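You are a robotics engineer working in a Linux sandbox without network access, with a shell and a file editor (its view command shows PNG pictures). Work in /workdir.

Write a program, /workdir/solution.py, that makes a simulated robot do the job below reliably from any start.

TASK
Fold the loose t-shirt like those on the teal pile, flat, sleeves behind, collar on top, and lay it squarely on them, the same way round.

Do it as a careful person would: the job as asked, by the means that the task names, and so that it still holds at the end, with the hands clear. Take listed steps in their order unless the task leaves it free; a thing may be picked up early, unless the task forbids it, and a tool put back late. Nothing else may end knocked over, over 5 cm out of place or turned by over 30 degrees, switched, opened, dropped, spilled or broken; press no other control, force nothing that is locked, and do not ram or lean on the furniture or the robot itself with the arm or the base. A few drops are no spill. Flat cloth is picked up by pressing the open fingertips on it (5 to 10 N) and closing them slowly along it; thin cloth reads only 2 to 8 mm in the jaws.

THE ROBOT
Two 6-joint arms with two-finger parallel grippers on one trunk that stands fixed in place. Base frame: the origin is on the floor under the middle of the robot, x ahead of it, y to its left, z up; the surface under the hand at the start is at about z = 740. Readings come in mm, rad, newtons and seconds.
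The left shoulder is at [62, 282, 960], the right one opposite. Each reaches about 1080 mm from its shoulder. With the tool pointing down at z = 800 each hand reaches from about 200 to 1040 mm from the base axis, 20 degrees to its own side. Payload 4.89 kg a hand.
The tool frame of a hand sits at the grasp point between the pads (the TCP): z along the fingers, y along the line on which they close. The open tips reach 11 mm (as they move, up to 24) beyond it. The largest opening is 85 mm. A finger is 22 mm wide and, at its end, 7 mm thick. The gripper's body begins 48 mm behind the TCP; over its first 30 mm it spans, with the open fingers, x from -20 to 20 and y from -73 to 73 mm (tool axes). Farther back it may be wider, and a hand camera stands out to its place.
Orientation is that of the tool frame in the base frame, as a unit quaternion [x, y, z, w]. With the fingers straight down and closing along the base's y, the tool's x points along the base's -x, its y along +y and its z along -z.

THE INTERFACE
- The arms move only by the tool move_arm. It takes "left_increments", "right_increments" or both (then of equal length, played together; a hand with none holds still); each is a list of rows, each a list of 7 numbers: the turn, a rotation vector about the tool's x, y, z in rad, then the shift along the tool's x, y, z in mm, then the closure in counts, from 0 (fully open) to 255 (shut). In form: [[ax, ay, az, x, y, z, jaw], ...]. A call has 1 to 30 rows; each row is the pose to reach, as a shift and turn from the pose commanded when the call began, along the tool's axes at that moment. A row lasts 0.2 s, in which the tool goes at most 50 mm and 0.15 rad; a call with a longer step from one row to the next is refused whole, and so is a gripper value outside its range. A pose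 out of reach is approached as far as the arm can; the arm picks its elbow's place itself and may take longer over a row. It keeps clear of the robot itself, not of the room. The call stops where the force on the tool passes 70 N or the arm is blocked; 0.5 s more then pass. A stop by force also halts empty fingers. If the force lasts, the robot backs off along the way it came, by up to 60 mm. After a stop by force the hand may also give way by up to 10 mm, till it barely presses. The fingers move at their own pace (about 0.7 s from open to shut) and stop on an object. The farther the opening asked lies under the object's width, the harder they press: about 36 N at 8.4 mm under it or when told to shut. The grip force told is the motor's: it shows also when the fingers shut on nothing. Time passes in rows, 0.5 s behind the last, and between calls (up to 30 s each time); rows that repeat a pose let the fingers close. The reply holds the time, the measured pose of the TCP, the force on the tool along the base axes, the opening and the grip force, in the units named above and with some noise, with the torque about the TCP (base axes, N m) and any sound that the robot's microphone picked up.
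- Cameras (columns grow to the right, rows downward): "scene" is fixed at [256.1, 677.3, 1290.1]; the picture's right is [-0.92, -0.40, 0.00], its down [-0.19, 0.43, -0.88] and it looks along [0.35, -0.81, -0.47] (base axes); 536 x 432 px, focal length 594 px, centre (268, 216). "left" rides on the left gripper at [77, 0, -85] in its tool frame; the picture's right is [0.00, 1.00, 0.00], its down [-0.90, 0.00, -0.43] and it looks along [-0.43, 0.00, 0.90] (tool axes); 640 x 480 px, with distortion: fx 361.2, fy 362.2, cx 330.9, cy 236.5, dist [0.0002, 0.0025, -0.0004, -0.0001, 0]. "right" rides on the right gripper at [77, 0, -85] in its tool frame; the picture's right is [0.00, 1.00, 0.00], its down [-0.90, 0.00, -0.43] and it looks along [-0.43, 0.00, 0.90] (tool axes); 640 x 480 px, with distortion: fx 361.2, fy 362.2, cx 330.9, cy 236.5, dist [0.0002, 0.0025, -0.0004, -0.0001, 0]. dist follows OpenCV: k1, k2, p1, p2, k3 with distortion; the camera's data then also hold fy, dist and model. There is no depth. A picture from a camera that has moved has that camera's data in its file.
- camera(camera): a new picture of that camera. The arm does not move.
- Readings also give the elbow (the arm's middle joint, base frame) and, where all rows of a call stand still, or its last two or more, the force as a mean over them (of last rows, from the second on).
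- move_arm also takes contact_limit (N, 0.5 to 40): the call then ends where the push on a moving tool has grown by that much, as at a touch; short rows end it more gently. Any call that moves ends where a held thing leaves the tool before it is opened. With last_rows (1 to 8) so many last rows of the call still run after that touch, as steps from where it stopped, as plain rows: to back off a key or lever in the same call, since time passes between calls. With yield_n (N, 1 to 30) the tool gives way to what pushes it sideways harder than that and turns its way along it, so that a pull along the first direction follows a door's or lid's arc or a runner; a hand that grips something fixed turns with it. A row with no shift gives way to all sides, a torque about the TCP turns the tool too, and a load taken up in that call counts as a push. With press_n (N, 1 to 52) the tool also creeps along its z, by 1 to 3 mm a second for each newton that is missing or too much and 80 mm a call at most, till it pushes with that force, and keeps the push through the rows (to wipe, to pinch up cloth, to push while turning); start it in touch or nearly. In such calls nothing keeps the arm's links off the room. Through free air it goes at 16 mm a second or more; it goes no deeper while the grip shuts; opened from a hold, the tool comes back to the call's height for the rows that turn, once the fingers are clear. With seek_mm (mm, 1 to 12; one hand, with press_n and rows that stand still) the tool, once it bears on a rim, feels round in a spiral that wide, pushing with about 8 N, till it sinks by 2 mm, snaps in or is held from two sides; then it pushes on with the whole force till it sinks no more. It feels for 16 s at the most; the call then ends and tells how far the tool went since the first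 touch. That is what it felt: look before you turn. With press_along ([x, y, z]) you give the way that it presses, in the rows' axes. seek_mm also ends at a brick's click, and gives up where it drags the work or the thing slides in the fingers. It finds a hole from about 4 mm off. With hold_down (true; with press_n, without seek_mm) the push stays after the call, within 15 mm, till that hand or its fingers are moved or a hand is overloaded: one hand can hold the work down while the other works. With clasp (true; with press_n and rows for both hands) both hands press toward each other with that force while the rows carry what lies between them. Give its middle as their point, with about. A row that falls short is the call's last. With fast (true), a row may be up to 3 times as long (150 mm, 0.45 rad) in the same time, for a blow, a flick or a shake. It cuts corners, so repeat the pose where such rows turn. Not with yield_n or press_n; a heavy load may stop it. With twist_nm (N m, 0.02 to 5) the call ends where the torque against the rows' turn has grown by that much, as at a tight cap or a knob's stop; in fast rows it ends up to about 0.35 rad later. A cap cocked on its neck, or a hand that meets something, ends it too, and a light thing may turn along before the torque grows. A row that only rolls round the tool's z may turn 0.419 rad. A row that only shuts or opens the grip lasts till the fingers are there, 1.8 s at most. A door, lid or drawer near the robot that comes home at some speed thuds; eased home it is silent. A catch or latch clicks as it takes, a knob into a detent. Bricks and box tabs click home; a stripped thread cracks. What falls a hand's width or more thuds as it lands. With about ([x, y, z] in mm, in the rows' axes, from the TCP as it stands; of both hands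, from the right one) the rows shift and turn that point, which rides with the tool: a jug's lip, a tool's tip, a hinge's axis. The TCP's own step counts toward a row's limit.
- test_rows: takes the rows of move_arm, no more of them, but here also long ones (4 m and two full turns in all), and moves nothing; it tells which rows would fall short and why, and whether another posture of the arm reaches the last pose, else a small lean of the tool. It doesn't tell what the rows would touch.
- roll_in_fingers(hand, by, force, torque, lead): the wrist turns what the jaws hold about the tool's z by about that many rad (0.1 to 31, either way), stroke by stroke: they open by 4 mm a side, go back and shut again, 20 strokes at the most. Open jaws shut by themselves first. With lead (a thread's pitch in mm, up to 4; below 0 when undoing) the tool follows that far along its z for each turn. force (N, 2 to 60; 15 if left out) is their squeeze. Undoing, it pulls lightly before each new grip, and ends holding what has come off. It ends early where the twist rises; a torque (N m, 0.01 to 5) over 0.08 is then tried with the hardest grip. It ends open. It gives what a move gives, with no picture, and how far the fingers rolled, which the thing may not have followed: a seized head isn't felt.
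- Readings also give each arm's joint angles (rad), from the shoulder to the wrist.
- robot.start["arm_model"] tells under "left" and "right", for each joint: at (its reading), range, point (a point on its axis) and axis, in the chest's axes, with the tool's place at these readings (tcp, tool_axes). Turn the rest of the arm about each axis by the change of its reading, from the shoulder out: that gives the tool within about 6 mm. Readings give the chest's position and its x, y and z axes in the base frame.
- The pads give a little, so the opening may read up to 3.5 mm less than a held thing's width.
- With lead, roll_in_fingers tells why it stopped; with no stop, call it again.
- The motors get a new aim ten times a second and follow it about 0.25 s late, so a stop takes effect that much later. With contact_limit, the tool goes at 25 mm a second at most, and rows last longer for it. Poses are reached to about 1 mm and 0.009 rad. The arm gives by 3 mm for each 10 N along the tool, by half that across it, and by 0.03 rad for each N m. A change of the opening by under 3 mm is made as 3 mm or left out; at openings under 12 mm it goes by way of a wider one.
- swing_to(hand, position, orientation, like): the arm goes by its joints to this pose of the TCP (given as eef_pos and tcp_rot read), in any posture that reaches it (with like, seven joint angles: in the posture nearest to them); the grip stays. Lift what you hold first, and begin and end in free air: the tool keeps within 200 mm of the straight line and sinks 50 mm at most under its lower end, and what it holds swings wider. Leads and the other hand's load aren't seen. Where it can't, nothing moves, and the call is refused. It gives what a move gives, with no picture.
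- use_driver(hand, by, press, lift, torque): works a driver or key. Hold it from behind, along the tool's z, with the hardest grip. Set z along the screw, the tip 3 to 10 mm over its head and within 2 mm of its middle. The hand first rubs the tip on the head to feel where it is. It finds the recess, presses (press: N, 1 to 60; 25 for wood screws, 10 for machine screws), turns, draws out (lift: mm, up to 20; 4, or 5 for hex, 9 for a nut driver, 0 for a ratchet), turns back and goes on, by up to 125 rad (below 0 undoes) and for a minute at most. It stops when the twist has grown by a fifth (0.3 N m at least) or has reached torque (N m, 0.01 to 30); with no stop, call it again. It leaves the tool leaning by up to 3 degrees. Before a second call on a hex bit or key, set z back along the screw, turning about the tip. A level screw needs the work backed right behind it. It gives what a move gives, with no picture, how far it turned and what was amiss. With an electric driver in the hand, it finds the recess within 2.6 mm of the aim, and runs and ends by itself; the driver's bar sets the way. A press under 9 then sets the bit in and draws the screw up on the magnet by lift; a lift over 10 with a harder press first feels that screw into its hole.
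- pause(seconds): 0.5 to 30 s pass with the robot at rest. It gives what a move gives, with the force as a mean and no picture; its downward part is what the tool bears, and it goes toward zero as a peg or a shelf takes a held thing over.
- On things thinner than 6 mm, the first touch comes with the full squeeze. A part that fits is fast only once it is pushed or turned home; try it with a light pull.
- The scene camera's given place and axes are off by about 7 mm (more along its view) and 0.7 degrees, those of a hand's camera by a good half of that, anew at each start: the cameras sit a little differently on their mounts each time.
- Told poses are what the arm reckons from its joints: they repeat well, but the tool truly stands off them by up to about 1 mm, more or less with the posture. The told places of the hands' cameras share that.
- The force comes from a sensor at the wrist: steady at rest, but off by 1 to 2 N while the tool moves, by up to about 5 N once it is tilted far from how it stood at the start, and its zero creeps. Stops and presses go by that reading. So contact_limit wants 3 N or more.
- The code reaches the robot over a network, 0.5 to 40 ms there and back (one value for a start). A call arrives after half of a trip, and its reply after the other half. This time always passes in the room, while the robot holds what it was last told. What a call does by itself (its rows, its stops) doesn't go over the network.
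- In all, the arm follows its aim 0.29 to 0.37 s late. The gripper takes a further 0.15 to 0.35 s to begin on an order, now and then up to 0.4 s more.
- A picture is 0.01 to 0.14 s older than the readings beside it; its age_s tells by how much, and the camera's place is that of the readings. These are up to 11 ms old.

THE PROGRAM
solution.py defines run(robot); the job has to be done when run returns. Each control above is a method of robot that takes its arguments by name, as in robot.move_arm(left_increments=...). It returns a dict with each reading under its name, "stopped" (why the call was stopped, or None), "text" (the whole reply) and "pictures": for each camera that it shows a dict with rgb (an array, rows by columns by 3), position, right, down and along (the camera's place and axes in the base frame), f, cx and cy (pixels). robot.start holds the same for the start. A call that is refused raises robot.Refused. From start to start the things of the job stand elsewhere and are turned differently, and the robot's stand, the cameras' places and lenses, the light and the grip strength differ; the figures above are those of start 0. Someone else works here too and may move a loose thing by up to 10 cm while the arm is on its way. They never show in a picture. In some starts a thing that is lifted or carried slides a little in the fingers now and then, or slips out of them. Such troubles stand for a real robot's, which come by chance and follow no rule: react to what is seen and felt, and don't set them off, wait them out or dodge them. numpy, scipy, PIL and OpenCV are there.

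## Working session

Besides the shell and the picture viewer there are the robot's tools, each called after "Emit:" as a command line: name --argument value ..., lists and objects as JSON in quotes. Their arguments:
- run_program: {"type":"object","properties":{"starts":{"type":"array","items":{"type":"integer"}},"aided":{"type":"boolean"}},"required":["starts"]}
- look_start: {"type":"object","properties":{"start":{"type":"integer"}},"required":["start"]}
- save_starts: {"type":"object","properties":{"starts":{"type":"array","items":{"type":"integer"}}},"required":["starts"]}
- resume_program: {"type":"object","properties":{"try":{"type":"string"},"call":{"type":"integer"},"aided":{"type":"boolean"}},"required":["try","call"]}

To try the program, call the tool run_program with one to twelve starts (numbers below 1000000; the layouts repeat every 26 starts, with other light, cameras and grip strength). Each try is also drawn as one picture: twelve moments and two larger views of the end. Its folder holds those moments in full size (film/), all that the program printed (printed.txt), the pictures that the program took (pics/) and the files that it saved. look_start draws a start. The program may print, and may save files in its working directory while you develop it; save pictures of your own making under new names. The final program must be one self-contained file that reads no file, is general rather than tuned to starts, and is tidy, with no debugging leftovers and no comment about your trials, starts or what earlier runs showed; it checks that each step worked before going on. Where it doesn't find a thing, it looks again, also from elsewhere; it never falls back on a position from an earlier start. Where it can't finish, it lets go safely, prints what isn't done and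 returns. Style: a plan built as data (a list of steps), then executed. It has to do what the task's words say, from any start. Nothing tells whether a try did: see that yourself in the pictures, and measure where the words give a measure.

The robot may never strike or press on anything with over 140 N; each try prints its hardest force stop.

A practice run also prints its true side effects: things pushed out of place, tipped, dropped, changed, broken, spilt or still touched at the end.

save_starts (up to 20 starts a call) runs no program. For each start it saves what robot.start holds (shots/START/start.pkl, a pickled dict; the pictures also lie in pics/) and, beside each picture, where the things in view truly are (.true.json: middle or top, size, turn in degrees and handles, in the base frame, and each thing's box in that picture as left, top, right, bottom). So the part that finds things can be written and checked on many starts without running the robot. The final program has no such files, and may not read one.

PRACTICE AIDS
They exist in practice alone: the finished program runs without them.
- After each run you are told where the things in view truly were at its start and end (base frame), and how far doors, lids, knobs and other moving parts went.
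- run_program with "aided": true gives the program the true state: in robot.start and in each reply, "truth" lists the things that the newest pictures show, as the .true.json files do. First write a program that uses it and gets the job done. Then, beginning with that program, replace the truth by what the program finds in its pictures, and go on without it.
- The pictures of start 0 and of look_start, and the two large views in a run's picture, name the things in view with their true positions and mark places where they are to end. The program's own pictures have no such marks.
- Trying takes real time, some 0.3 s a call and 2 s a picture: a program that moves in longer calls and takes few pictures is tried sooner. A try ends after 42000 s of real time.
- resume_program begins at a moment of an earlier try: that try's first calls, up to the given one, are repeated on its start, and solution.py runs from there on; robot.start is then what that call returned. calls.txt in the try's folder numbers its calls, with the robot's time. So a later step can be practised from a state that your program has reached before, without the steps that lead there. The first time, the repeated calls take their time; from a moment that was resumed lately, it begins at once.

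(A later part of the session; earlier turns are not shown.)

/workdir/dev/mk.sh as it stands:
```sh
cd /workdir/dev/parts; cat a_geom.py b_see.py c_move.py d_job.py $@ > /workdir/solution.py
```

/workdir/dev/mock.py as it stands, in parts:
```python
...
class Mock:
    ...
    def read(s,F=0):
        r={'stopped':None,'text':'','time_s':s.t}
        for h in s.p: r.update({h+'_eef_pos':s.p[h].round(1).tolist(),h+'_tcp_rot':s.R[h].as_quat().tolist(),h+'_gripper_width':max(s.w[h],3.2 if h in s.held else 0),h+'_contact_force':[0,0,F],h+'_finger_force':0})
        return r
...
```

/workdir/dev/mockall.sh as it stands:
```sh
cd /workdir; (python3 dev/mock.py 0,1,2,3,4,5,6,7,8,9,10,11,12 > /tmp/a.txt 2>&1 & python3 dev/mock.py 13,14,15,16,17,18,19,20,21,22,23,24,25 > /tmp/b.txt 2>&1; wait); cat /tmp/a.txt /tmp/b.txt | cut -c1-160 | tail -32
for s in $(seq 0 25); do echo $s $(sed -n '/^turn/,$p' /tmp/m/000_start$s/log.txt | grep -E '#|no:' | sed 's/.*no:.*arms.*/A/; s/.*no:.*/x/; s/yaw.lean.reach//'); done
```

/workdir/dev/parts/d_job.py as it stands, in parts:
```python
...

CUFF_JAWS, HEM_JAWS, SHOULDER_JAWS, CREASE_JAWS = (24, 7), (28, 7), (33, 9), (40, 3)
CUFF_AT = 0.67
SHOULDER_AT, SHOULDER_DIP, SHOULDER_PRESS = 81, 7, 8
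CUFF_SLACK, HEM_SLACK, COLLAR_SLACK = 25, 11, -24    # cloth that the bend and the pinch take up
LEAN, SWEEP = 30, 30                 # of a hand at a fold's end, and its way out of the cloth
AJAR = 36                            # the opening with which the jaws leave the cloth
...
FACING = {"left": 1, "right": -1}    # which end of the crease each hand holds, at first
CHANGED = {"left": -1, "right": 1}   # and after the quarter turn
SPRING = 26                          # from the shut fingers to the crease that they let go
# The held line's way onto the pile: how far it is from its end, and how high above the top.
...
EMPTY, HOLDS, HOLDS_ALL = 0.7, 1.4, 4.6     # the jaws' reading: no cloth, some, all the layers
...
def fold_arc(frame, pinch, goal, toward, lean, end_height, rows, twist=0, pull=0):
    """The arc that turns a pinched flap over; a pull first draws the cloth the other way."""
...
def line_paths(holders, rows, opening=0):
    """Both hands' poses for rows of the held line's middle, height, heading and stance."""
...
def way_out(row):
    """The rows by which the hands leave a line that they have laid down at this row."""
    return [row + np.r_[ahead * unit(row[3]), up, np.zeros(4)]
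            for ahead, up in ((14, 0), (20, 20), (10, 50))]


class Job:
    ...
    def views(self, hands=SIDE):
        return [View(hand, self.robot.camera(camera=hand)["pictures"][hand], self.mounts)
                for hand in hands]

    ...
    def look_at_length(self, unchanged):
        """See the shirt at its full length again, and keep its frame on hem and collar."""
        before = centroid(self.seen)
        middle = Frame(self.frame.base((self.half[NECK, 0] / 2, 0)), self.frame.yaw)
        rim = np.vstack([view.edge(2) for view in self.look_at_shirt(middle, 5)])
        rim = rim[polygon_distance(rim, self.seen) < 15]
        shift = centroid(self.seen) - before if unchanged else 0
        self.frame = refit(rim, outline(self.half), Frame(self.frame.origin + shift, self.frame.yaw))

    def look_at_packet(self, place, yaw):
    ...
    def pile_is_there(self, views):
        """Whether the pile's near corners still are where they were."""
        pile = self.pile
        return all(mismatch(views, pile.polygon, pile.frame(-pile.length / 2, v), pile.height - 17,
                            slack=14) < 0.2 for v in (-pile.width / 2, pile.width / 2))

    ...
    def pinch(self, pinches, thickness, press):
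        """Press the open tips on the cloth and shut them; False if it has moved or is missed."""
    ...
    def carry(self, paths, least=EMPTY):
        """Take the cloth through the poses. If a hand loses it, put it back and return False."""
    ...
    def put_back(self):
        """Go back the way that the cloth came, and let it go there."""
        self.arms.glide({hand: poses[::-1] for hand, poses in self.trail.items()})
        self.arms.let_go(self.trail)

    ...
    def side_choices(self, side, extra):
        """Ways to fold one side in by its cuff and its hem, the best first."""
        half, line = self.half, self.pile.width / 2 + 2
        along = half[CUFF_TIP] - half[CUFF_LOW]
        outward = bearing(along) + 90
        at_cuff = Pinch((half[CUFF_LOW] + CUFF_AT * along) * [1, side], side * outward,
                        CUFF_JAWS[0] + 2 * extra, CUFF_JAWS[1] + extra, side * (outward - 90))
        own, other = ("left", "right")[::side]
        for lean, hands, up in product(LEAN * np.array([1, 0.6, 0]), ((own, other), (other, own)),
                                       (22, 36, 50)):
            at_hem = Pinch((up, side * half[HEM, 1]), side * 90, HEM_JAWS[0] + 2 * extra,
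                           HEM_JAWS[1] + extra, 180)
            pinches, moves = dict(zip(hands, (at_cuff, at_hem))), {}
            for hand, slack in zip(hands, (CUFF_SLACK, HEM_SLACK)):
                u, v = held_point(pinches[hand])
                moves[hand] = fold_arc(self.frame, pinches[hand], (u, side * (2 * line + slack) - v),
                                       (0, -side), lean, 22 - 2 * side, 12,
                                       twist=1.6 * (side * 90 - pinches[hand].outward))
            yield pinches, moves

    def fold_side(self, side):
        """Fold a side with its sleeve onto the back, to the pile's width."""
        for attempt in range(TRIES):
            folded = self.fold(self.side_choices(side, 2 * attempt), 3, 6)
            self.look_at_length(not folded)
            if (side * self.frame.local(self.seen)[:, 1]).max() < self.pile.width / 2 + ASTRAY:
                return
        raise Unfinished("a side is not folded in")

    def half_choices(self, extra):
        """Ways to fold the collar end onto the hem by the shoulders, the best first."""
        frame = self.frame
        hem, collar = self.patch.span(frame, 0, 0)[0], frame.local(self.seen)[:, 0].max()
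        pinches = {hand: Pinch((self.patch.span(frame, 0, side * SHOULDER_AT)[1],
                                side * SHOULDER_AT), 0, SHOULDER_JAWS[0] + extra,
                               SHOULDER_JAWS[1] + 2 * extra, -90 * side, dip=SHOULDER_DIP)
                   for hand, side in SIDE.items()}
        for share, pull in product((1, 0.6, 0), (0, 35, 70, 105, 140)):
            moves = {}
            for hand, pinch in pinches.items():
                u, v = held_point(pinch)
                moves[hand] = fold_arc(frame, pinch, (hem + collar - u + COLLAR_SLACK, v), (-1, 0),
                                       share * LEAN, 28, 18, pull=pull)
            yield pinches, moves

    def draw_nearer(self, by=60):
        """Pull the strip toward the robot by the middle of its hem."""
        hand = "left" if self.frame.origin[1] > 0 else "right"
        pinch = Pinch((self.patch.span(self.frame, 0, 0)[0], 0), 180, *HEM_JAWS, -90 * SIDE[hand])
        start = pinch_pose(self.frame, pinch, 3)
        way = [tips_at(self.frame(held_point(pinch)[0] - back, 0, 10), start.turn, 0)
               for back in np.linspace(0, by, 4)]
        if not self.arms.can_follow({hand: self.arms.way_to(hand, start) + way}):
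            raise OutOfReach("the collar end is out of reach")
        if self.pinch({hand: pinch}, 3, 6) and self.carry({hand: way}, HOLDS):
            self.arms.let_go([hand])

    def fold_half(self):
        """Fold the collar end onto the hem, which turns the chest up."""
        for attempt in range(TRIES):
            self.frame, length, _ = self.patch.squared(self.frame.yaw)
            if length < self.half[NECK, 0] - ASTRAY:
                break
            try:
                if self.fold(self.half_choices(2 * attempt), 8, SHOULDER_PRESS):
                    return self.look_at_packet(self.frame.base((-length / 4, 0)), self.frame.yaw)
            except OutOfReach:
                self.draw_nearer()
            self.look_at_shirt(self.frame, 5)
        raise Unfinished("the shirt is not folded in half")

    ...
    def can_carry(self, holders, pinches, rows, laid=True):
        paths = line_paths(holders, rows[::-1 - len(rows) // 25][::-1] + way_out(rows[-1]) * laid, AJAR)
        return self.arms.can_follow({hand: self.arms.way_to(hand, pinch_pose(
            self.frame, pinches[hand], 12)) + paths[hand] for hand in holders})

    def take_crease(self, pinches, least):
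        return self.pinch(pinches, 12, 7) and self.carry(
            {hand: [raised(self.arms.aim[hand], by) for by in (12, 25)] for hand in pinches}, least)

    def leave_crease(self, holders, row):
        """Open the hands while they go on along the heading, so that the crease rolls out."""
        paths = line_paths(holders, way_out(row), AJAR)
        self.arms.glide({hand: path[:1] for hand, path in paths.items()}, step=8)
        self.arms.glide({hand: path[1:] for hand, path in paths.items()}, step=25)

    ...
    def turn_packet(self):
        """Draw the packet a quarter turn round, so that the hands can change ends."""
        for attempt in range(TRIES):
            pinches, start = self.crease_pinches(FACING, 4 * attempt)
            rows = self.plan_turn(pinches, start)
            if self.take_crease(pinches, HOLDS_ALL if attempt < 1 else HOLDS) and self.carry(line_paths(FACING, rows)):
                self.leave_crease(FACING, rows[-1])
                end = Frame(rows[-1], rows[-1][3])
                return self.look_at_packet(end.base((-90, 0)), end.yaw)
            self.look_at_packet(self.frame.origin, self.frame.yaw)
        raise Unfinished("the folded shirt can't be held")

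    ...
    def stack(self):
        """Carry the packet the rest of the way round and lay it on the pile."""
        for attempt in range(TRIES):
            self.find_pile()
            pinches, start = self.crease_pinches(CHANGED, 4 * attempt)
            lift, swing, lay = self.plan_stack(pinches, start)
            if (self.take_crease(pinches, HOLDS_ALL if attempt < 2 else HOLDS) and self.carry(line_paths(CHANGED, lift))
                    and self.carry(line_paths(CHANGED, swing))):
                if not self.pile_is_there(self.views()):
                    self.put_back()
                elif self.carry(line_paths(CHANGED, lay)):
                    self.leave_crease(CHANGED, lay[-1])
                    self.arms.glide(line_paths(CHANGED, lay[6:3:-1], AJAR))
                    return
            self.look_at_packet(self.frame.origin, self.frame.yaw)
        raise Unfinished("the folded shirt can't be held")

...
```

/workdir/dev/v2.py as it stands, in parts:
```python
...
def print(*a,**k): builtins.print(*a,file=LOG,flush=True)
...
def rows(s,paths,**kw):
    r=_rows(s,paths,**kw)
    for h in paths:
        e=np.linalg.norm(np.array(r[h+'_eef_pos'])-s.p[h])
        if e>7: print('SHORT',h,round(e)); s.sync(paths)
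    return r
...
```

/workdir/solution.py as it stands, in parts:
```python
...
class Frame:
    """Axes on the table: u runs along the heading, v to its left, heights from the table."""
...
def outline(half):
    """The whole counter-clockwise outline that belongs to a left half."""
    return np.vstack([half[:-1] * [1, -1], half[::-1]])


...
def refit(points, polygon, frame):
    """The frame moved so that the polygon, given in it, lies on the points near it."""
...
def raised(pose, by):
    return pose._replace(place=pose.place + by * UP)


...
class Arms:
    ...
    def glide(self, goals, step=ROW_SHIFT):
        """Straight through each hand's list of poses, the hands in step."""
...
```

```bash
cd /workdir; for d in runs/016_start*; do echo "== $d"; grep -E 'variant|TRUE own|sides|TRUE pile' $d/log.txt | sed -n '1p;8,$p' | cut -c1-230; done | head -130
```

```text
== runs/016_start387
variant 81 (33, 9) 7 | (38, 0)
   sides [-98.8  99.3] [-109.8  103.2] [-108.8  101.2] [-106.4  100.6] [-104.1   93.9] ends [  1.7 484.8] [  0.5 495.5] [  3.9 482.5] [  2.9 494.9] [  1.6 469.7] at [282.1 192.9] -5.8
   TRUE own [[-98, -40, 14], [-91, 43, 7], [-11, -56, 30], [37, -96, 17]] neck [-117, -18, 7] top 43.0 box [[-104, -96], [120, -101], [114, 100], [-99, 109]] open 0.28
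   sides [-107.2  107.1] [-108.2  107.6] [-107.7  108.2] ends [-105.4  120.6] [-120.6  119.1] [-120.1  121.2] [-114.9  120.4] [-115.1  124.9] at [525.5 178.5] -5.8
   TRUE own [[-105, -41, 13], [-98, 43, 6], [-12, -61, 26], [30, -98, 16]] neck [-117, -22, 9] top 43.0 box [[114, -100], [110, 97], [-105, 109], [-112, -96]] open 0.28
   sides [-108.7  108.9] [-107.7  107.8] [-100.8  101.2] ends [-99.5 116.6] [-114.8  116.3] [-112.7  115.9] [-112.7  117.3] [-117.8  116.9] at [598.7  14.5] -104.8
   TRUE own [[107, 22, 55], [97, -49, 50], [19, 52, 69], [-26, 92, 53]] neck [106, 23, 58] top 81.0 box [[-119, -97], [101, -114], [116, 89], [-119, 103]] open 0.29
   TRUE pile [0, 0, 31] -0.1
== runs/016_start398
variant 80 (32, 13) 2 | (40, 3)
   sides [-79.3  97.8] [-111.9   99.7] [-113.   101.6] [-106.8  101.8] [-102.3   95.8] ends [ -1.3 481.8] [  0.7 495.8] [  4.6 481.7] [  4.  493.1] [  1.5 462.1] at [380.  103.5] 5.2
   TRUE own [[-113, -33, 16], [-110, 39, 18], [15, 59, 9], [-36, -31, 5]] neck [-11, 24, 34] top 59.0 box [[-113, 105], [-117, -101], [108, -105], [109, 100]] open 0.27
   sides [-103.3  103.6] [-101.8  100.8] [-106.1  103.8] ends [-110.6  109.9] [-109.4  111.2] [-110.7  113. ] [-113.6  110.1] [-115.3  107. ] at [500.2 112.7] 6.4
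   TRUE own [[-112, -35, 17], [-112, 37, 18], [14, 58, 9], [-36, -31, 5]] neck [-6, 23, 32] top 59.0 box [[109, -102], [105, 98], [-115, 103], [-117, -102]] open 0.27
   sides [-102.3  102.2] [-101.8  102. ] [-99.1  97.8] ends [-113.5  109.6] [-112.4  110.7] [-109.   114.1] [-114.4  113. ] [-114.7  114.2] at [563.7 -40.5] -104.1
   TRUE own [[104, 34, 57], [101, -26, 55], [-11, -57, 50], [30, 26, 49]] neck [101, -2, 52] top 80.0 box [[-115, -98], [107, -101], [112, 93], [-114, 104]] open 0.28
   TRUE pile [0, 0, 31] 1.3
== runs/016_start436
variant 80 (34, 13) 7 | (38, 0)
   sides [-88.   96.6] [-113.9  100.7] [-112.9  101.7] [-106.1   99.5] [-98.   94.1] ends [  2.1 483.8] [  2.8 494.9] [  4.  482.7] [  3.7 495.9] [  1.4 483. ] at [225.4 158.2] -1.3
   TRUE own [[-102, -36, 15], [-90, 50, 14], [-8, -13, 5], [6, -89, 10]] neck [-119, -5, 8] top 49.0 box [[-96, 109], [-108, -100], [111, -107], [118, 97]] open 0.28
   sides [-108.9  107.3] [-111.5  107.7] [-111.1  103.6] ends [-110.7  120.5] [-128.2  119.5] [-116.4  120.8] [-121.   117.6] [-112.9  116.7] at [470.6 160.5] 1.9
   TRUE own [[-101, -37, 15], [-92, 51, 12], [-10, -14, 5], [6, -89, 10]] neck [-117, -7, 8] top 42.0 box [[113, -103], [110, 99], [-102, 107], [-108, -104]] open 0.28
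   sides [-103.1  105.4] [-106.7  106.9] [-104.   103.4] ends [-110.9  116.1] [-125.9  116.8] [-112.6  114.4] [-116.8  116.4] [-112.2  118.5] at [541.7  10.2] -103.9
   TRUE own [[112, 29, 56], [98, -47, 50], [24, 15, 46], [5, 75, 50]] neck [111, 9, 52] top 74.0 box [[-116, 104], [-114, -98], [102, -113], [87, 123]] open 0.28
   TRUE pile [2, 1, 31] 0.6
== runs/016_start440
variant 80 (32, 13) 2 | (40, 3)
   sides [-85.4 106.7] [-111.9  107.1] [-111.4  106.1] [-105.2  106.4] [-102.1  102. ] ends [  0.2 481.9] [  3.7 494.3] [  4.7 481.7] [  4.1 494.7] [  1.6 481.7] at [224.6  52.6] -5.8
   TRUE own [[-99, -37, 15], [-99, 61, 12], [-20, -5, 5], [38, -52, 11]] neck [-118, -9, 4] top 37.0 box [[-106, -103], [117, -104], [114, 110], [-101, 114]] open 0.29
   sides [-109.3  110.4] [-111.3  108.5] [-111.7  112.6] ends [-119.4  115.1] [-125.1  117.1] [-114.   120.7] [-114.9  118.3] [-114.4  118.8] at [366.   39.7] -4.0
   TRUE own [[-92, -42, 15], [-93, 57, 13], [-14, -8, 5], [44, -53, 11]] neck [-108, -13, 5] top 40.0 box [[104, 106], [-98, 111], [-99, -107], [116, -99]] open 0.28
   sides [-110.2  110.3] [-109.9  109.4] [-106.1  105.2] ends [-118.8  110.8] [-116.1  111.1] [-101.7  113.1] [-102.4  116.6] [-104.3  113.2] at [429.5 193.1] 99.4
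   TRUE own [[84, 10, 59], [75, -57, 55], [16, -4, 46], [-48, 37, 53]] neck [97, 6, 57] top 77.0 box [[-120, -107], [84, -120], [83, 107], [-111, 100]] open 0.28
   TRUE pile [0, 2, 31] 0.2
== runs/016_start444
variant 81 (33, 9) 7 | (40, 3)
   sides [-111.6   98.5] [-119.4  101.2] [-116.8  103.8] [-109.9  103.2] [-103.2   99.4] ends [ -0.2 483. ] [  3.4 495.6] [  3.2 483.4] [  4.4 495.1] [ -0.8 470.3] at [398.1 159.2] -6.6
   TRUE own [[-96, -50, 16], [-89, 53, 13], [-25, -3, 5], [35, -94, 9]] neck [-117, -9, 2] top 45.0 box [[-99, -111], [108, -106], [116, 104], [-96, 110]] open 0.29
   sides [-109.9  108.3] [-108.5  110.2] [-114.3  111.7] ends [-122.   117.6] [-125.4  118.6] [-111.6  122.1] [-109.5  120.9] [-104.1  117.7] at [498.4 140.9] -5.4
   TRUE own [[-96, -53, 16], [-89, 53, 11], [-30, -6, 5], [31, -97, 9]] neck [-117, -11, 2] top 38.0 box [[106, -109], [112, 100], [-101, 109], [-103, -114]] open 0.29
   sides [-108.5  108.4] [-109.3  109.3] [-104.   107.8] ends [-117.3  116.7] [-125.9  117.7] [-109.1  118.4] [-107.8  118.8] [-109.9  119. ] at [564.  -24.6] -102.4
   TRUE own [[-25, -30, 6], [-32, 45, 10], [20, -16, 5], [-27, -73, 47]] neck [-74, -5, 2] top 71.0 box [[40, -105], [70, 93], [-52, 96], [-72, -100]] open 0.17
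== runs/016_start453
variant 81 (33, 9) 7 | (38, 0)
   sides [-113.   106.1] [-115.9  106.1] [-111.4  101.6] [-108.5   98.6] [-102.7   95.3] ends [ -0.4 484.1] [  1.4 496.5] [  3.7 482.3] [  2.9 495. ] [  3.3 483.4] at [301.9  97.2] 1.8
   TRUE own [[-108, -43, 16], [-109, 55, 16], [5, 58, 12], [36, -81, 9]] neck [-114, 0, 8] top 40.0 box [[-111, 112], [-113, -103], [114, -101], [111, 103]] open 0.29
   sides [-109.9  107.7] [-105.6  106.1] [-110.2  111.9] ends [-113.8  111.3] [-127.8  112.3] [-112.4  117.2] [-115.   117.6] [-111.1  117. ] at [446.7 107.8] 1.2
   TRUE own [[-108, -41, 14], [-114, 58, 14], [2, 59, 13], [33, -83, 9]] neck [-110, 0, 7] top 35.0 box [[109, -103], [109, 96], [-117, 109], [-116, -106]] open 0.28
   sides [-106.5  107.2] [-106.6  107.1] [-100.8  102.4] ends [-120.4  117.4] [-124.4  119.4] [-110.1  118.7] [-119.8  118. ] [-116.3  118.5] at [534.7 -46. ] -94.2
   TRUE own [[106, 33, 58], [96, -19, 57], [-7, -44, 53], [-38, 79, 51]] neck [90, -8, 55] top 77.0 box [[-124, 105], [-122, -98], [111, -91], [111, 106]] open 0.28
   TRUE pile [-2, 1, 31] 0.3
== runs/016_start454
variant 80 (34, 13) 7 | (38, 0)
   sides [-104.7  100.8] [-110.2  105.9] [-111.1  106.4] [-107.6  103.9] [-102.7   98.4] ends [  1.2 482.7] [ -0.2 494.8] [  3.1 481.6] [  3.3 495.4] [  0.5 482. ] at [328.7  35.8] -0.1
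   TRUE own [[-100, -31, 12], [-95, 52, 17], [-6, 33, 5], [-18, -57, 8]] neck [-118, 0, 3] top 38.0 box [[-100, 111], [-109, -98], [114, -105], [114, 108]] open 0.28
   sides [-109.1  110.1] [-108.9  107.2] [-108.8  112. ] ends [-109.2  117.5] [-125.1  118. ] [-113.5  119.2] [-124.3  115.9] [-119.3  114.9] at [439.6  33.3] 2.0
   TRUE own [[-100, -36, 11], [-91, 50, 17], [-9, 29, 5], [-17, -60, 9]] neck [-115, -6, 6] top 34.0 box [[104, 106], [-106, 105], [-108, -106], [115, -105]] open 0.28
   sides [-107.2  105.5] [-107.2  107. ] [-104.2  103.9] ends [-116.7  114. ] [-124.1  114.5] [-107.8  114.9] [-108.3  113. ] [-111.   115.3] at [505.8 187.4] 100.8
   TRUE own [[111, 30, 52], [91, -64, 55], [6, -38, 46], [27, 52, 50]] neck [102, 5, 48] top 75.0 box [[-112, 103], [-119, -103], [96, -122], [117, 97]] open 0.3
   TRUE pile [0, 2, 31] 0.4
== runs/016_start475
variant 80 (34, 13) 7 | (40, 3)
   sides [-93.2 101.8] [-108.   103.5] [-109.3  105.2] [-106.1  103.9] [-89.4  99.6] ends [  0.4 481.9] [ -1. 494.] [  3.6 480.6] [  3.7 494.2] [  2.3 482.2] at [348.4  -7.4] 0.4
   TRUE own [[-100, -39, 18], [-100, 40, 14], [-16, -1, 5], [22, -80, 9]] neck [-112, -1, 8] top 47.0 box [[-103, 104], [-107, -104], [115, -99], [103, 108]] open 0.27
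   sides [-105.3  104.9] [-106.5  106.7] [-107.7  105.5] ends [-121.7  109.5] [-127.1  114.5] [-109.4  118.7] [-114.2  115.6] [-104.6  116.1] at [459.9  -2.9] 1.9
   TRUE own [[-99, -38, 16], [-88, 42, 16], [-15, -2, 5], [23, -80, 9]] neck [-106, 3, 8] top 42.0 box [[106, 108], [-105, 101], [-107, -105], [108, -101]] open 0.27
   sides [-103.5  104.2] [-105.8  104. ] [-102.8  103.5] ends [-112.1  112.7] [-117.   112.2] [-105.   112.7] [-116.5  113.3] [-104.9  110.8] at [516.9 158.1] 101.0
   TRUE own [[84, 16, 57], [95, -25, 54], [24, 0, 46], [-26, 73, 50]] neck [95, 1, 57] top 80.0 box [[-108, -108], [98, -100], [99, 93], [-123, 95]] open 0.27
   TRUE pile [0, 2, 31] 0.7
== runs/016_start481
variant 80 (34, 13) 7 | (40, 3)
   sides [-75.3  98.8] [-110.   101.5] [-108.8  101.3] [-104.6   99.4] [-97.6  93. ] ends [  0.5 482.1] [  2.4 494.4] [  4.4 480. ] [  2.1 492.6] [  3.8 482.4] at [265.4 137.9] 1.6
   TRUE own [[-102, -35, 15], [-101, 40, 15], [-25, -18, 5], [36, -92, 15]] neck [-116, -7, 10] top 47.0 box [[-103, 109], [-107, -97], [116, -101], [112, 104]] open 0.27
   sides [-105.1  103.6] [-102.7  102.9] [-104.9  106.8] ends [-103.9  113.7] [-125.7  117.4] [-116.6  119. ] [-116.5  117.6] [-111.2  109.3] at [475.8 148.6] 1.6
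   TRUE own [[-104, -40, 11], [-100, 37, 15], [-27, -18, 5], [37, -91, 13]] neck [-109, -14, 9] top 41.0 box [[111, -103], [114, 99], [-108, 108], [-109, -98]] open 0.27
   sides [-103.8  104.3] [-101.   104.2] [-100.8  100. ] ends [-101.3  112.7] [-114.2  115.1] [-104.   111.4] [-112.9  111.7] [-112.6  110.5] at [536.1 -14.6] -103.2
   TRUE own [[90, 10, 51], [92, -37, 51], [26, 15, 50], [-42, 89, 52]] neck [91, 12, 55] top 84.0 box [[-124, -98], [95, -111], [104, 82], [-112, 103]] open 0.26
   TRUE pile [-1, 1, 31] 0.2
== runs/016_start497
variant 80 (32, 13) 2 | (38, 0)
   sides [-82.7  97.3] [-108.4  101.6] [-108.6  101.4] [-104.5   99.6] [-97.4  94.6] ends [ -0.3 482.8] [  3.1 493.6] [  5.2 482.2] [  4.3 494.9] [  3.1 460.7] at [231.6  -5.4] -5.1
   TRUE own [[-104, -34, 18], [-101, 39, 15], [-7, 32, 5], [0, -59, 8]] neck [-112, 1, 9] top 55.0 box [[-108, -101], [111, -101], [110, 104], [-107, 105]] open 0.27
   sides [-107.5  103. ] [-106.4  102.9] [-106.3  107.3] ends [-107.7  111.8] [-126.6  112.6] [-110.8  116.4] [-108.5  114.3] [-106.4  111.8] at [376.9 -14.6] -4.3
   TRUE own [[-103, -38, 16], [-98, 39, 17], [-7, 31, 5], [2, -62, 9]] neck [-111, 4, 8] top 41.0 box [[110, 103], [-107, 103], [-109, -104], [117, -97]] open 0.27
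   sides [-102.2  102.5] [-103.8  102.3] [-97.8 100.5] ends [-118.9  114.1] [-122.4  112.2] [-106.7  115.8] [-115.3  118. ] [-110.   117.2] at [440.  132.2] 97.6
   TRUE own [[116, 15, 53], [98, -56, 58], [10, -44, 47], [6, 40, 50]] neck [96, -14, 49] top 78.0 box [[-119, -102], [95, -121], [122, 80], [-113, 99]] open 0.29
   TRUE pile [2, 2, 31] -0.3
== runs/016_start498
variant 81 (33, 9) 7 | (40, 3)
   sides [-114.8  102.7] [-116.2  107.4] [-116.1  103. ] [-111.6  101.4] [-104.3   98.3] ends [  3.1 484.7] [  2.  495.6] [  4.3 482.9] [  3.6 495.6] [  4.  482.5] at [221.7  85. ] 2.4
   TRUE own [[-110, -57, 23], [-106, 52, 17], [-11, 30, 5], [29, -111, 12]] neck [-76, 2, 39] top 57.0 box [[-113, 111], [-113, -109], [108, -107], [100, 104]] open 0.29
   sides [-106.3  109.9] [-112.1  110.1] [-107.3  111.9] ends [-113.8  106.9] [-114.8  110.4] [-113.6  114.6] [-113.9  114.3] [-113.4  114.8] at [399.9  97.4] 2.0
   TRUE own [[-110, -59, 24], [-109, 53, 17], [-12, 29, 5], [31, -112, 12]] neck [-94, 1, 22] top 57.0 box [[105, -101], [104, 104], [-117, 109], [-112, -111]] open 0.29
   sides [-109.4  109.5] [-110.1  111.4] [-107.3  110.1] ends [-119.7  113.9] [-119.2  116.1] [-106.   114.4] [-106.6  112.3] [-107.   111.6] at [459.  -66.6] -101.0
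   TRUE own [[86, 26, 58], [104, -58, 55], [6, -31, 46], [-44, 109, 54]] neck [84, 1, 52] top 73.0 box [[-129, 103], [-128, -104], [109, -111], [102, 97]] open 0.29
   TRUE pile [-2, 2, 31] -0.1
== runs/016_start503
variant 80 (32, 13) 2 | (38, 0)
   sides [-112.   108.5] [-115.7  109.4] [-116.3  108.7] [-109.5  106.5] [-101.3  102.7] ends [ -1.  483.5] [  0.7 495.7] [  4.1 482.7] [  4.5 495.1] [  3.2 483.3] at [363.  151.4] -11.7
   TRUE own [[-104, -53, 15], [-98, 59, 15], [-19, 13, 5], [6, -73, 8]] neck [-82, 10, 31] top 52.0 box [[-111, -104], [108, -113], [101, 112], [-103, 118]] open 0.29
   sides [-108.7  112.1] [-109.   107.2] [-111.2  114.3] ends [-120.7  114.8] [-127.9  118.2] [-104.6  117.6] [-106.6  115.3] [-107.9  113.8] at [505.6 124.9] -9.4
   TRUE own [[-105, -57, 11], [-101, 57, 15], [-22, 10, 5], [6, -75, 9]] neck [-116, -7, 8] top 33.0 box [[110, -111], [111, 107], [-109, 112], [-111, -111]] open 0.29
   sides [-108.7  110.7] [-111.2  110. ] [-107.2  107.2] ends [-115.1  113.8] [-124.8  114.6] [-109.6  116.3] [-116.6  119.5] [-115.   119.7] at [568.3 -36.6] -103.5
   TRUE own [[-47, -53, 4], [-55, 44, 9], [18, 11, 5], [-12, -78, 12]] neck [-86, 1, 4] top 76.0 box [[87, -86], [37, 109], [-75, 107], [-84, -102]] open 0.2
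   sides [-106.8   86.9] [-104.5  107.4] [-89.3  24.4] ends [-80.7  62. ] [-89.7  72.9] [-81.1  79.2] [-93.   95.8] [-91.   93.5] at [ 552.  -106.1] -112.9
```

```bash
cd /workdir; cp dev/parts/d_job.py dev/d_job_016.py; python3 - <<'E'
p='dev/parts/d_job.py'; s=open(p).read()
def rep(a,b):
    global s
    assert s.count(a)==1,a
    s=s.replace(a,b)
rep('''CUFF_JAWS, HEM_JAWS, SHOULDER_JAWS, CREASE_JAWS = (24, 7), (28, 7), (33, 9), (40, 3)
CUFF_AT = 0.67
SHOULDER_AT, SHOULDER_DIP, SHOULDER_PRESS = 81, 7, 8
CUFF_SLACK, HEM_SLACK, COLLAR_SLACK = 25, 11, -24    # cloth that the bend and the pinch take up
''','''# The opening and the inset for each kind of pinch.
CUFF_JAWS, HEM_JAWS, SHOULDER_JAWS, CREASE_JAWS = (24, 7), (28, 7), (34, 13), (38, 0)
# How far short of its mirror image a flap is laid down, for the cloth that bends and gathers.
CUFF_SLACK, HEM_SLACK, COLLAR_SLACK = 25, 11, -11
CUFF_AT = 0.67                       # share of the cuff's length from its lower end to the pinch
SHOULDER_AT, SHOULDER_DIP = 80, 7    # a shoulder pinch's distance from the middle, and its dip
''')
rep('SPRING = 26 ','SPRING = 24 ')
rep('8, SHOULDER_PRESS)','thickness=8, press=8)')
rep('self.side_choices(side, 2 * attempt), 3, 6)','self.side_choices(side, 2 * attempt), thickness=3, press=6)')
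rep('self.pinch({hand: pinch}, 3, 6)','self.pinch({hand: pinch}, thickness=3, press=6)')
rep('''        self.frame = refit(rim, outline(self.half), Frame(self.frame.origin + shift, self.frame.yaw))
''','''        guess = Frame(self.frame.origin + shift, self.frame.yaw)
        self.frame = refit(rim, outline(self.half), guess)
''')
rep('''                moves[hand] = fold_arc(self.frame, pinches[hand], (u, side * (2 * line + slack) - v),
                                       (0, -side), lean, 22 - 2 * side, 12,
                                       twist=1.6 * (side * 90 - pinches[hand].outward))
''','''                moves[hand] = fold_arc(
                    self.frame, pinches[hand], (u, side * (2 * line + slack) - v), (0, -side), lean,
                    end_height=22 - 2 * side, rows=12,
                    twist=1.6 * (side * 90 - pinches[hand].outward))
''')
rep('share * LEAN, 28, 18, pull=pull)','share * LEAN, end_height=28, rows=18, pull=pull)')
rep('''        paths = line_paths(holders, rows[::-1 - len(rows) // 25][::-1] + way_out(rows[-1]) * laid, AJAR)
''','''        """Whether the arms reach the crease, these rows and, once it is laid, their way out."""
        some = rows[::-1 - len(rows) // 25][::-1]
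        paths = line_paths(holders, some + (way_out(rows[-1]) if laid else []), AJAR)
''')
rep('''    def take_crease(self, pinches, least):
        return self.pinch(pinches, 12, 7) and self.carry(
            {hand: [raised(self.arms.aim[hand], by) for by in (12, 25)] for hand in pinches}, least)
''','''    def take_crease(self, pinches, all_layers):
        """Pinch the crease and lift it a little; False if the jaws hold too little."""
        return self.pinch(pinches, thickness=12, press=7) and self.carry(
            {hand: [raised(self.arms.aim[hand], by) for by in (12, 25)] for hand in pinches},
            HOLDS_ALL if all_layers else HOLDS)
''')
rep('''            if self.take_crease(pinches, HOLDS_ALL if attempt < 1 else HOLDS) and self.carry(line_paths(FACING, rows)):
''','''            if self.take_crease(pinches, attempt < 1) and self.carry(line_paths(FACING, rows)):
''')
rep('''            if (self.take_crease(pinches, HOLDS_ALL if attempt < 2 else HOLDS) and self.carry(line_paths(CHANGED, lift))
                    and self.carry(line_paths(CHANGED, swing))):
                if not self.pile_is_there(self.views()):
                    self.put_back()
                elif self.carry(line_paths(CHANGED, lay)):
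                    self.leave_crease(CHANGED, lay[-1])
                    self.arms.glide(line_paths(CHANGED, lay[6:3:-1], AJAR))
                    return
''','''            if self.take_crease(pinches, attempt < 2) and all(
                    self.carry(line_paths(CHANGED, rows)) for rows in (lift, swing, lay)):
                self.leave_crease(CHANGED, lay[-1])
                self.arms.glide(line_paths(CHANGED, lay[6:3:-1], AJAR))
                return
''')
open(p,'w').write(s)
E
sh dev/mk.sh; awk 'length>100{print FILENAME": "FNR": "length}' solution.py; sh dev/mk.sh z_dev.py; sh dev/mockall.sh 2>&1 | head -28; python3 - <<'E'
print([next(s for s in range(520,560) if s%26==l) for l in (2,8,0,1,3,5,9,11,13,15,17,21)])
E
```

```text
solution.py: 808: 101
0 t=154 [-144. -104.] [112. 104.] []
1 t=152 [-143. -102.] [113. 103.] []
2 t=164 [-143. -104.] [112. 103.] []
3 t=153 [-144. -105.] [111. 103.] []
4 t=153 [-145. -105.] [111. 105.] []
5 t=151 [-145. -105.] [111. 103.] ["t142 short row 0 arms (-1, 'w2', 'sh')"]
6 t=152 [-145. -104.] [110. 103.] []
Stopped: the shirt does not lie squarely on the pile. Not done: check that it lies squarely
7 t=153 [-145. -105.] [111. 103.] []
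8 t=163 [-143. -104.] [113. 104.] []
9 t=152 [-144. -103.] [112. 103.] []
Stopped: the shirt does not lie squarely on the pile. Not done: check that it lies squarely
10 t=154 [-145. -105.] [111. 105.] []
11 t=152 [-144. -104.] [111. 104.] []
12 t=152 [-143. -105.] [111. 103.] []
13 t=153 [-145. -105.] [110. 105.] []
14 t=153 [-145. -105.] [111. 105.] []
15 t=155 [-144. -105.] [112. 105.] []
16 t=162 [-144. -105.] [111. 104.] []
17 t=153 [-144. -104.] [112. 104.] []
18 t=154 [-144. -105.] [111. 104.] []
19 t=153 [-144. -105.] [113. 103.] []
Stopped: the shirt does not lie squarely on the pile. Not done: check that it lies squarely
20 t=155 [-145. -104.] [111. 104.] []
21 t=154 [-145. -104.] [112. 103.] []
22 t=151 [-145. -104.] [110. 103.] []
23 t=153 [-145. -105.] [112. 105.] []
24 t=153 [-145. -105.] [111. 104.] []
[522, 528, 520, 521, 523, 525, 529, 531, 533, 535, 537, 541]
```

```bash
cd /workdir; sh dev/mk.sh; awk 'length>100{print FNR": "$0}' solution.py; grep -n "COLLAR_SLACK =\|CREASE_JAWS =\|^SPRING" solution.py; ls runs | tail -2
```

```text
808:         """The first quarter turn that keeps off the pile and is in reach, also for the next hold."""
438:CUFF_JAWS, HEM_JAWS, SHOULDER_JAWS, CREASE_JAWS = (24, 7), (28, 7), (34, 13), (38, 0)
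440:CUFF_SLACK, HEM_SLACK, COLLAR_SLACK = 25, 11, -11
448:SPRING = 24                          # from the shut fingers to the crease that they let go
016_start498
016_start503
```

```bash
cd /workdir; sed -i 's/"""The first quarter turn that keeps off the pile and is in reach, also for the next hold."""/"""The first quarter turn that keeps off the pile and leaves the next hold in reach."""/' dev/parts/d_job.py; sh dev/mk.sh z_dev.py; python3 dev/mock.py 0
```

```text
0 t=154 [-144. -104.] [112. 104.] []
```

Emit:
run_program --starts '[520,521,522,523,525,528,529,531,533,535,537,541]' --aided false

```text
start 520: the program ran to its end; ended at 128 s after 93 calls; force stops 0; side effects: none; picture: runs/017_start520/film.png
truly, at the start (base frame, mm): teal t-shirt middle [540.0, 103.0, 742.0], its own corners (two of the hem, then the upper outer ends) [[310.0, -115.0, 742.0], [256.0, 246.0, 742.0], [625.0, 393.0, 743.0], [706.0, -150.0, 743.0]], the middle of its top edge [761.0, 136.0, 742.0], 100% lying open; folded teal t-shirt middle [463.0, -438.0, 771.0], turned -67.0 degrees; folded teal t-shirt middle [470.0, -429.0, 750.0], turned -69.0 degrees
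truly, at the end (base frame, mm): teal t-shirt middle [446.0, -441.0, 793.0], its own corners (two of the hem, then the upper outer ends) [[548.0, -370.0, 794.0], [569.0, -422.0, 798.0], [458.0, -389.0, 805.0], [412.0, -395.0, 790.0]], the middle of its top edge [549.0, -391.0, 791.0], 28% lying open; folded teal t-shirt middle [463.0, -438.0, 771.0], turned -67.0 degrees; folded teal t-shirt middle [470.0, -429.0, 750.0], turned -69.0 degrees

start 521: the program ran to its end; ended at 124 s after 94 calls; force stops 0; side effects: none; picture: runs/017_start521/film.png
truly, at the start (base frame, mm): teal t-shirt middle [591.0, 79.0, 742.0], its own corners (two of the hem, then the upper outer ends) [[312.0, -73.0, 742.0], [354.0, 289.0, 743.0], [748.0, 337.0, 743.0], [686.0, -208.0, 743.0]], the middle of its top edge [813.0, 54.0, 742.0], 100% lying open; folded teal t-shirt middle [416.0, -367.0, 771.0], turned -98.0 degrees; folded teal t-shirt middle [426.0, -371.0, 750.0], turned -100.0 degrees
truly, at the end (base frame, mm): teal t-shirt middle [403.0, -370.0, 793.0], its own corners (two of the hem, then the upper outer ends) [[533.0, -358.0, 792.0], [521.0, -439.0, 794.0], [440.0, -362.0, 786.0], [381.0, -310.0, 790.0]], the middle of its top edge [508.0, -388.0, 787.0], 29% lying open; folded teal t-shirt middle [414.0, -368.0, 771.0], turned -98.0 degrees; folded teal t-shirt middle [424.0, -372.0, 750.0], turned -101.0 degrees

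start 522: the program ran to its end; ended at 124 s after 93 calls; force stops 0; side effects: none; picture: runs/017_start522/film.png
truly, at the start (base frame, mm): teal t-shirt middle [659.0, 122.0, 742.0], its own corners (two of the hem, then the upper outer ends) [[383.0, -35.0, 742.0], [418.0, 328.0, 742.0], [812.0, 383.0, 743.0], [759.0, -163.0, 743.0]], the middle of its top edge [882.0, 101.0, 742.0], 100% lying open; folded teal t-shirt middle [592.0, -379.0, 771.0], turned -103.0 degrees; folded teal t-shirt middle [601.0, -381.0, 750.0], turned -105.0 degrees
truly, at the end (base frame, mm): teal t-shirt middle [581.0, -376.0, 794.0], its own corners (two of the hem, then the upper outer ends) [[712.0, -378.0, 798.0], [697.0, -447.0, 795.0], [609.0, -359.0, 786.0], [564.0, -291.0, 790.0]], the middle of its top edge [689.0, -403.0, 788.0], 28% lying open; folded teal t-shirt middle [592.0, -379.0, 771.0], turned -103.0 degrees; folded teal t-shirt middle [601.0, -381.0, 750.0], turned -105.0 degrees

start 523: the program ran to its end; ended at 127 s after 94 calls; force stops 0; side effects: none; picture: runs/017_start523/film.png
truly, at the start (base frame, mm): teal t-shirt middle [497.0, -31.0, 742.0], its own corners (two of the hem, then the upper outer ends) [[224.0, -192.0, 742.0], [252.0, 171.0, 742.0], [645.0, 233.0, 743.0], [602.0, -314.0, 743.0]], the middle of its top edge [720.0, -48.0, 742.0], 100% lying open; folded teal t-shirt middle [499.0, -508.0, 771.0], turned -112.0 degrees; folded teal t-shirt middle [509.0, -505.0, 750.0], turned -114.0 degrees
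truly, at the end (base frame, mm): teal t-shirt middle [481.0, -504.0, 794.0], its own corners (two of the hem, then the upper outer ends) [[601.0, -528.0, 798.0], [572.0, -610.0, 802.0], [524.0, -468.0, 807.0], [472.0, -444.0, 791.0]], the middle of its top edge [584.0, -537.0, 798.0], 29% lying open; folded teal t-shirt middle [499.0, -508.0, 771.0], turned -112.0 degrees; folded teal t-shirt middle [509.0, -505.0, 750.0], turned -114.0 degrees

start 525: the program ran to its end; ended at 122 s after 92 calls; force stops 0; side effects: none; picture: runs/017_start525/film.png
truly, at the start (base frame, mm): teal t-shirt middle [547.0, -29.0, 742.0], its own corners (two of the hem, then the upper outer ends) [[271.0, -186.0, 742.0], [306.0, 177.0, 742.0], [699.0, 232.0, 743.0], [647.0, -314.0, 743.0]], the middle of its top edge [770.0, -50.0, 742.0], 100% lying open; folded teal t-shirt middle [431.0, -449.0, 771.0], turned -78.0 degrees; folded teal t-shirt middle [442.0, -436.0, 750.0], turned -80.0 degrees
truly, at the end (base frame, mm): teal t-shirt middle [417.0, -454.0, 793.0], its own corners (two of the hem, then the upper outer ends) [[520.0, -424.0, 797.0], [558.0, -487.0, 795.0], [474.0, -429.0, 790.0], [402.0, -401.0, 790.0]], the middle of its top edge [519.0, -431.0, 798.0], 28% lying open; folded teal t-shirt middle [432.0, -449.0, 771.0], turned -77.0 degrees

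start 528: the program ran to its end; ended at 136 s after 117 calls; force stops 0; side effects: none; picture: runs/017_start528/film.png
truly, at the start (base frame, mm): teal t-shirt middle [643.0, 125.0, 742.0], its own corners (two of the hem, then the upper outer ends) [[404.0, -84.0, 742.0], [365.0, 279.0, 743.0], [740.0, 411.0, 743.0], [798.0, -134.0, 743.0]], the middle of its top edge [866.0, 149.0, 742.0], 100% lying open; folded teal t-shirt middle [507.0, -329.0, 771.0], turned -94.0 degrees; folded teal t-shirt middle [516.0, -330.0, 750.0], turned -97.0 degrees
truly, at the end (base frame, mm): teal t-shirt middle [499.0, -327.0, 792.0], its own corners (two of the hem, then the upper outer ends) [[631.0, -291.0, 797.0], [631.0, -385.0, 789.0], [525.0, -302.0, 804.0], [529.0, -298.0, 786.0]], the middle of its top edge [603.0, -351.0, 788.0], 30% lying open; folded teal t-shirt middle [507.0, -329.0, 771.0], turned -94.0 degrees; folded teal t-shirt middle [516.0, -330.0, 750.0], turned -97.0 degrees

start 529: the program ran to its end; ended at 127 s after 94 calls; force stops 0; side effects: none; picture: runs/017_start529/film.png
truly, at the start (base frame, mm): teal t-shirt middle [623.0, 97.0, 742.0], its own corners (two of the hem, then the upper outer ends) [[332.0, -31.0, 742.0], [404.0, 327.0, 742.0], [801.0, 341.0, 743.0], [694.0, -197.0, 743.0]], the middle of its top edge [842.0, 53.0, 742.0], 100% lying open; folded teal t-shirt middle [579.0, -391.0, 771.0], turned -85.0 degrees; folded teal t-shirt middle [591.0, -382.0, 750.0], turned -87.0 degrees
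truly, at the end (base frame, mm): teal t-shirt middle [568.0, -391.0, 792.0], its own corners (two of the hem, then the upper outer ends) [[693.0, -364.0, 798.0], [705.0, -440.0, 794.0], [602.0, -366.0, 794.0], [557.0, -325.0, 790.0]], the middle of its top edge [668.0, -372.0, 795.0], 30% lying open; folded teal t-shirt middle [576.0, -391.0, 771.0], turned -85.0 degrees; folded teal t-shirt middle [588.0, -383.0, 750.0], turned -87.0 degrees

start 531: the program ran to its end; ended at 127 s after 95 calls; force stops 0; side effects: none; picture: runs/017_start531/film.png
truly, at the start (base frame, mm): teal t-shirt middle [568.0, 102.0, 742.0], its own corners (two of the hem, then the upper outer ends) [[314.0, -89.0, 742.0], [303.0, 275.0, 742.0], [686.0, 380.0, 743.0], [703.0, -169.0, 743.0]], the middle of its top edge [792.0, 109.0, 742.0], 100% lying open; folded teal t-shirt middle [568.0, -345.0, 771.0], turned -87.0 degrees; folded teal t-shirt middle [578.0, -339.0, 750.0], turned -90.0 degrees
truly, at the end (base frame, mm): teal t-shirt middle [553.0, -349.0, 793.0], its own corners (two of the hem, then the upper outer ends) [[672.0, -313.0, 797.0], [680.0, -412.0, 795.0], [607.0, -329.0, 788.0], [525.0, -283.0, 790.0]], the middle of its top edge [662.0, -335.0, 791.0], 29% lying open; folded teal t-shirt middle [568.0, -345.0, 771.0], turned -87.0 degrees; folded teal t-shirt middle [578.0, -339.0, 750.0], turned -90.0 degrees

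start 533: the program ran to its end; ended at 120 s after 99 calls; force stops 0; side effects: none; picture: runs/017_start533/film.png
truly, at the start (base frame, mm): teal t-shirt middle [531.0, 143.0, 742.0], its own corners (two of the hem, then the upper outer ends) [[280.0, -51.0, 742.0], [263.0, 314.0, 742.0], [645.0, 423.0, 743.0], [670.0, -125.0, 743.0]], the middle of its top edge [755.0, 154.0, 742.0], 100% lying open; folded teal t-shirt middle [365.0, -282.0, 771.0], turned -98.0 degrees; folded teal t-shirt middle [374.0, -286.0, 750.0], turned -100.0 degrees
truly, at the end (base frame, mm): teal t-shirt middle [353.0, -274.0, 793.0], its own corners (two of the hem, then the upper outer ends) [[481.0, -256.0, 793.0], [480.0, -341.0, 796.0], [395.0, -251.0, 796.0], [336.0, -216.0, 790.0]], the middle of its top edge [459.0, -288.0, 788.0], 29% lying open; folded teal t-shirt middle [365.0, -282.0, 771.0], turned -98.0 degrees; folded teal t-shirt middle [374.0, -286.0, 750.0], turned -100.0 degrees

start 535: the program ran to its end; ended at 132 s after 93 calls; force stops 0; side effects: none; picture: runs/017_start535/film.png
truly, at the start (base frame, mm): teal t-shirt middle [494.0, 63.0, 742.0], its own corners (two of the hem, then the upper outer ends) [[208.0, -76.0, 742.0], [267.0, 284.0, 742.0], [663.0, 313.0, 743.0], [575.0, -229.0, 743.0]], the middle of its top edge [715.0, 27.0, 742.0], 100% lying open; folded teal t-shirt middle [469.0, -423.0, 771.0], turned -102.0 degrees; folded teal t-shirt middle [479.0, -427.0, 750.0], turned -104.0 degrees
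truly, at the end (base frame, mm): teal t-shirt middle [459.0, -424.0, 793.0], its own corners (two of the hem, then the upper outer ends) [[589.0, -430.0, 797.0], [567.0, -520.0, 793.0], [492.0, -381.0, 811.0], [464.0, -383.0, 790.0]], the middle of its top edge [566.0, -437.0, 799.0], 30% lying open; folded teal t-shirt middle [465.0, -422.0, 771.0], turned -104.0 degrees; folded teal t-shirt middle [479.0, -426.0, 750.0], turned -104.0 degrees

start 537: the program ran to its end; ended at 128 s after 93 calls; force stops 0; side effects: none; picture: runs/017_start537/film.png
truly, at the start (base frame, mm): teal t-shirt middle [603.0, 85.0, 742.0], its own corners (two of the hem, then the upper outer ends) [[367.0, -127.0, 742.0], [323.0, 235.0, 742.0], [696.0, 373.0, 743.0], [762.0, -172.0, 743.0]], the middle of its top edge [825.0, 112.0, 742.0], 100% lying open; folded teal t-shirt middle [531.0, -425.0, 771.0], turned -89.0 degrees; folded teal t-shirt middle [540.0, -421.0, 750.0], turned -91.0 degrees
truly, at the end (base frame, mm): teal t-shirt middle [521.0, -425.0, 793.0], its own corners (two of the hem, then the upper outer ends) [[641.0, -409.0, 796.0], [638.0, -471.0, 791.0], [562.0, -391.0, 805.0], [508.0, -389.0, 790.0]], the middle of its top edge [633.0, -414.0, 795.0], 29% lying open; folded teal t-shirt middle [531.0, -425.0, 771.0], turned -89.0 degrees; folded teal t-shirt middle [540.0, -421.0, 750.0], turned -91.0 degrees

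start 541: the program ran to its end; ended at 128 s after 91 calls; force stops 0; side effects: none; picture: runs/017_start541/film.png
truly, at the start (base frame, mm): teal t-shirt middle [547.0, 34.0, 742.0], its own corners (two of the hem, then the upper outer ends) [[260.0, -101.0, 742.0], [322.0, 258.0, 742.0], [719.0, 283.0, 743.0], [625.0, -258.0, 743.0]], the middle of its top edge [768.0, -4.0, 742.0], 100% lying open; folded teal t-shirt middle [478.0, -435.0, 771.0], turned -106.0 degrees; folded teal t-shirt middle [487.0, -435.0, 750.0], turned -109.0 degrees
truly, at the end (base frame, mm): teal t-shirt middle [467.0, -432.0, 793.0], its own corners (two of the hem, then the upper outer ends) [[588.0, -434.0, 792.0], [573.0, -499.0, 793.0], [502.0, -388.0, 798.0], [513.0, -422.0, 786.0]], the middle of its top edge [572.0, -466.0, 788.0], 27% lying open; folded teal t-shirt middle [478.0, -435.0, 771.0], turned -106.0 degrees; folded teal t-shirt middle [487.0, -435.0, 750.0], turned -109.0 degrees
```

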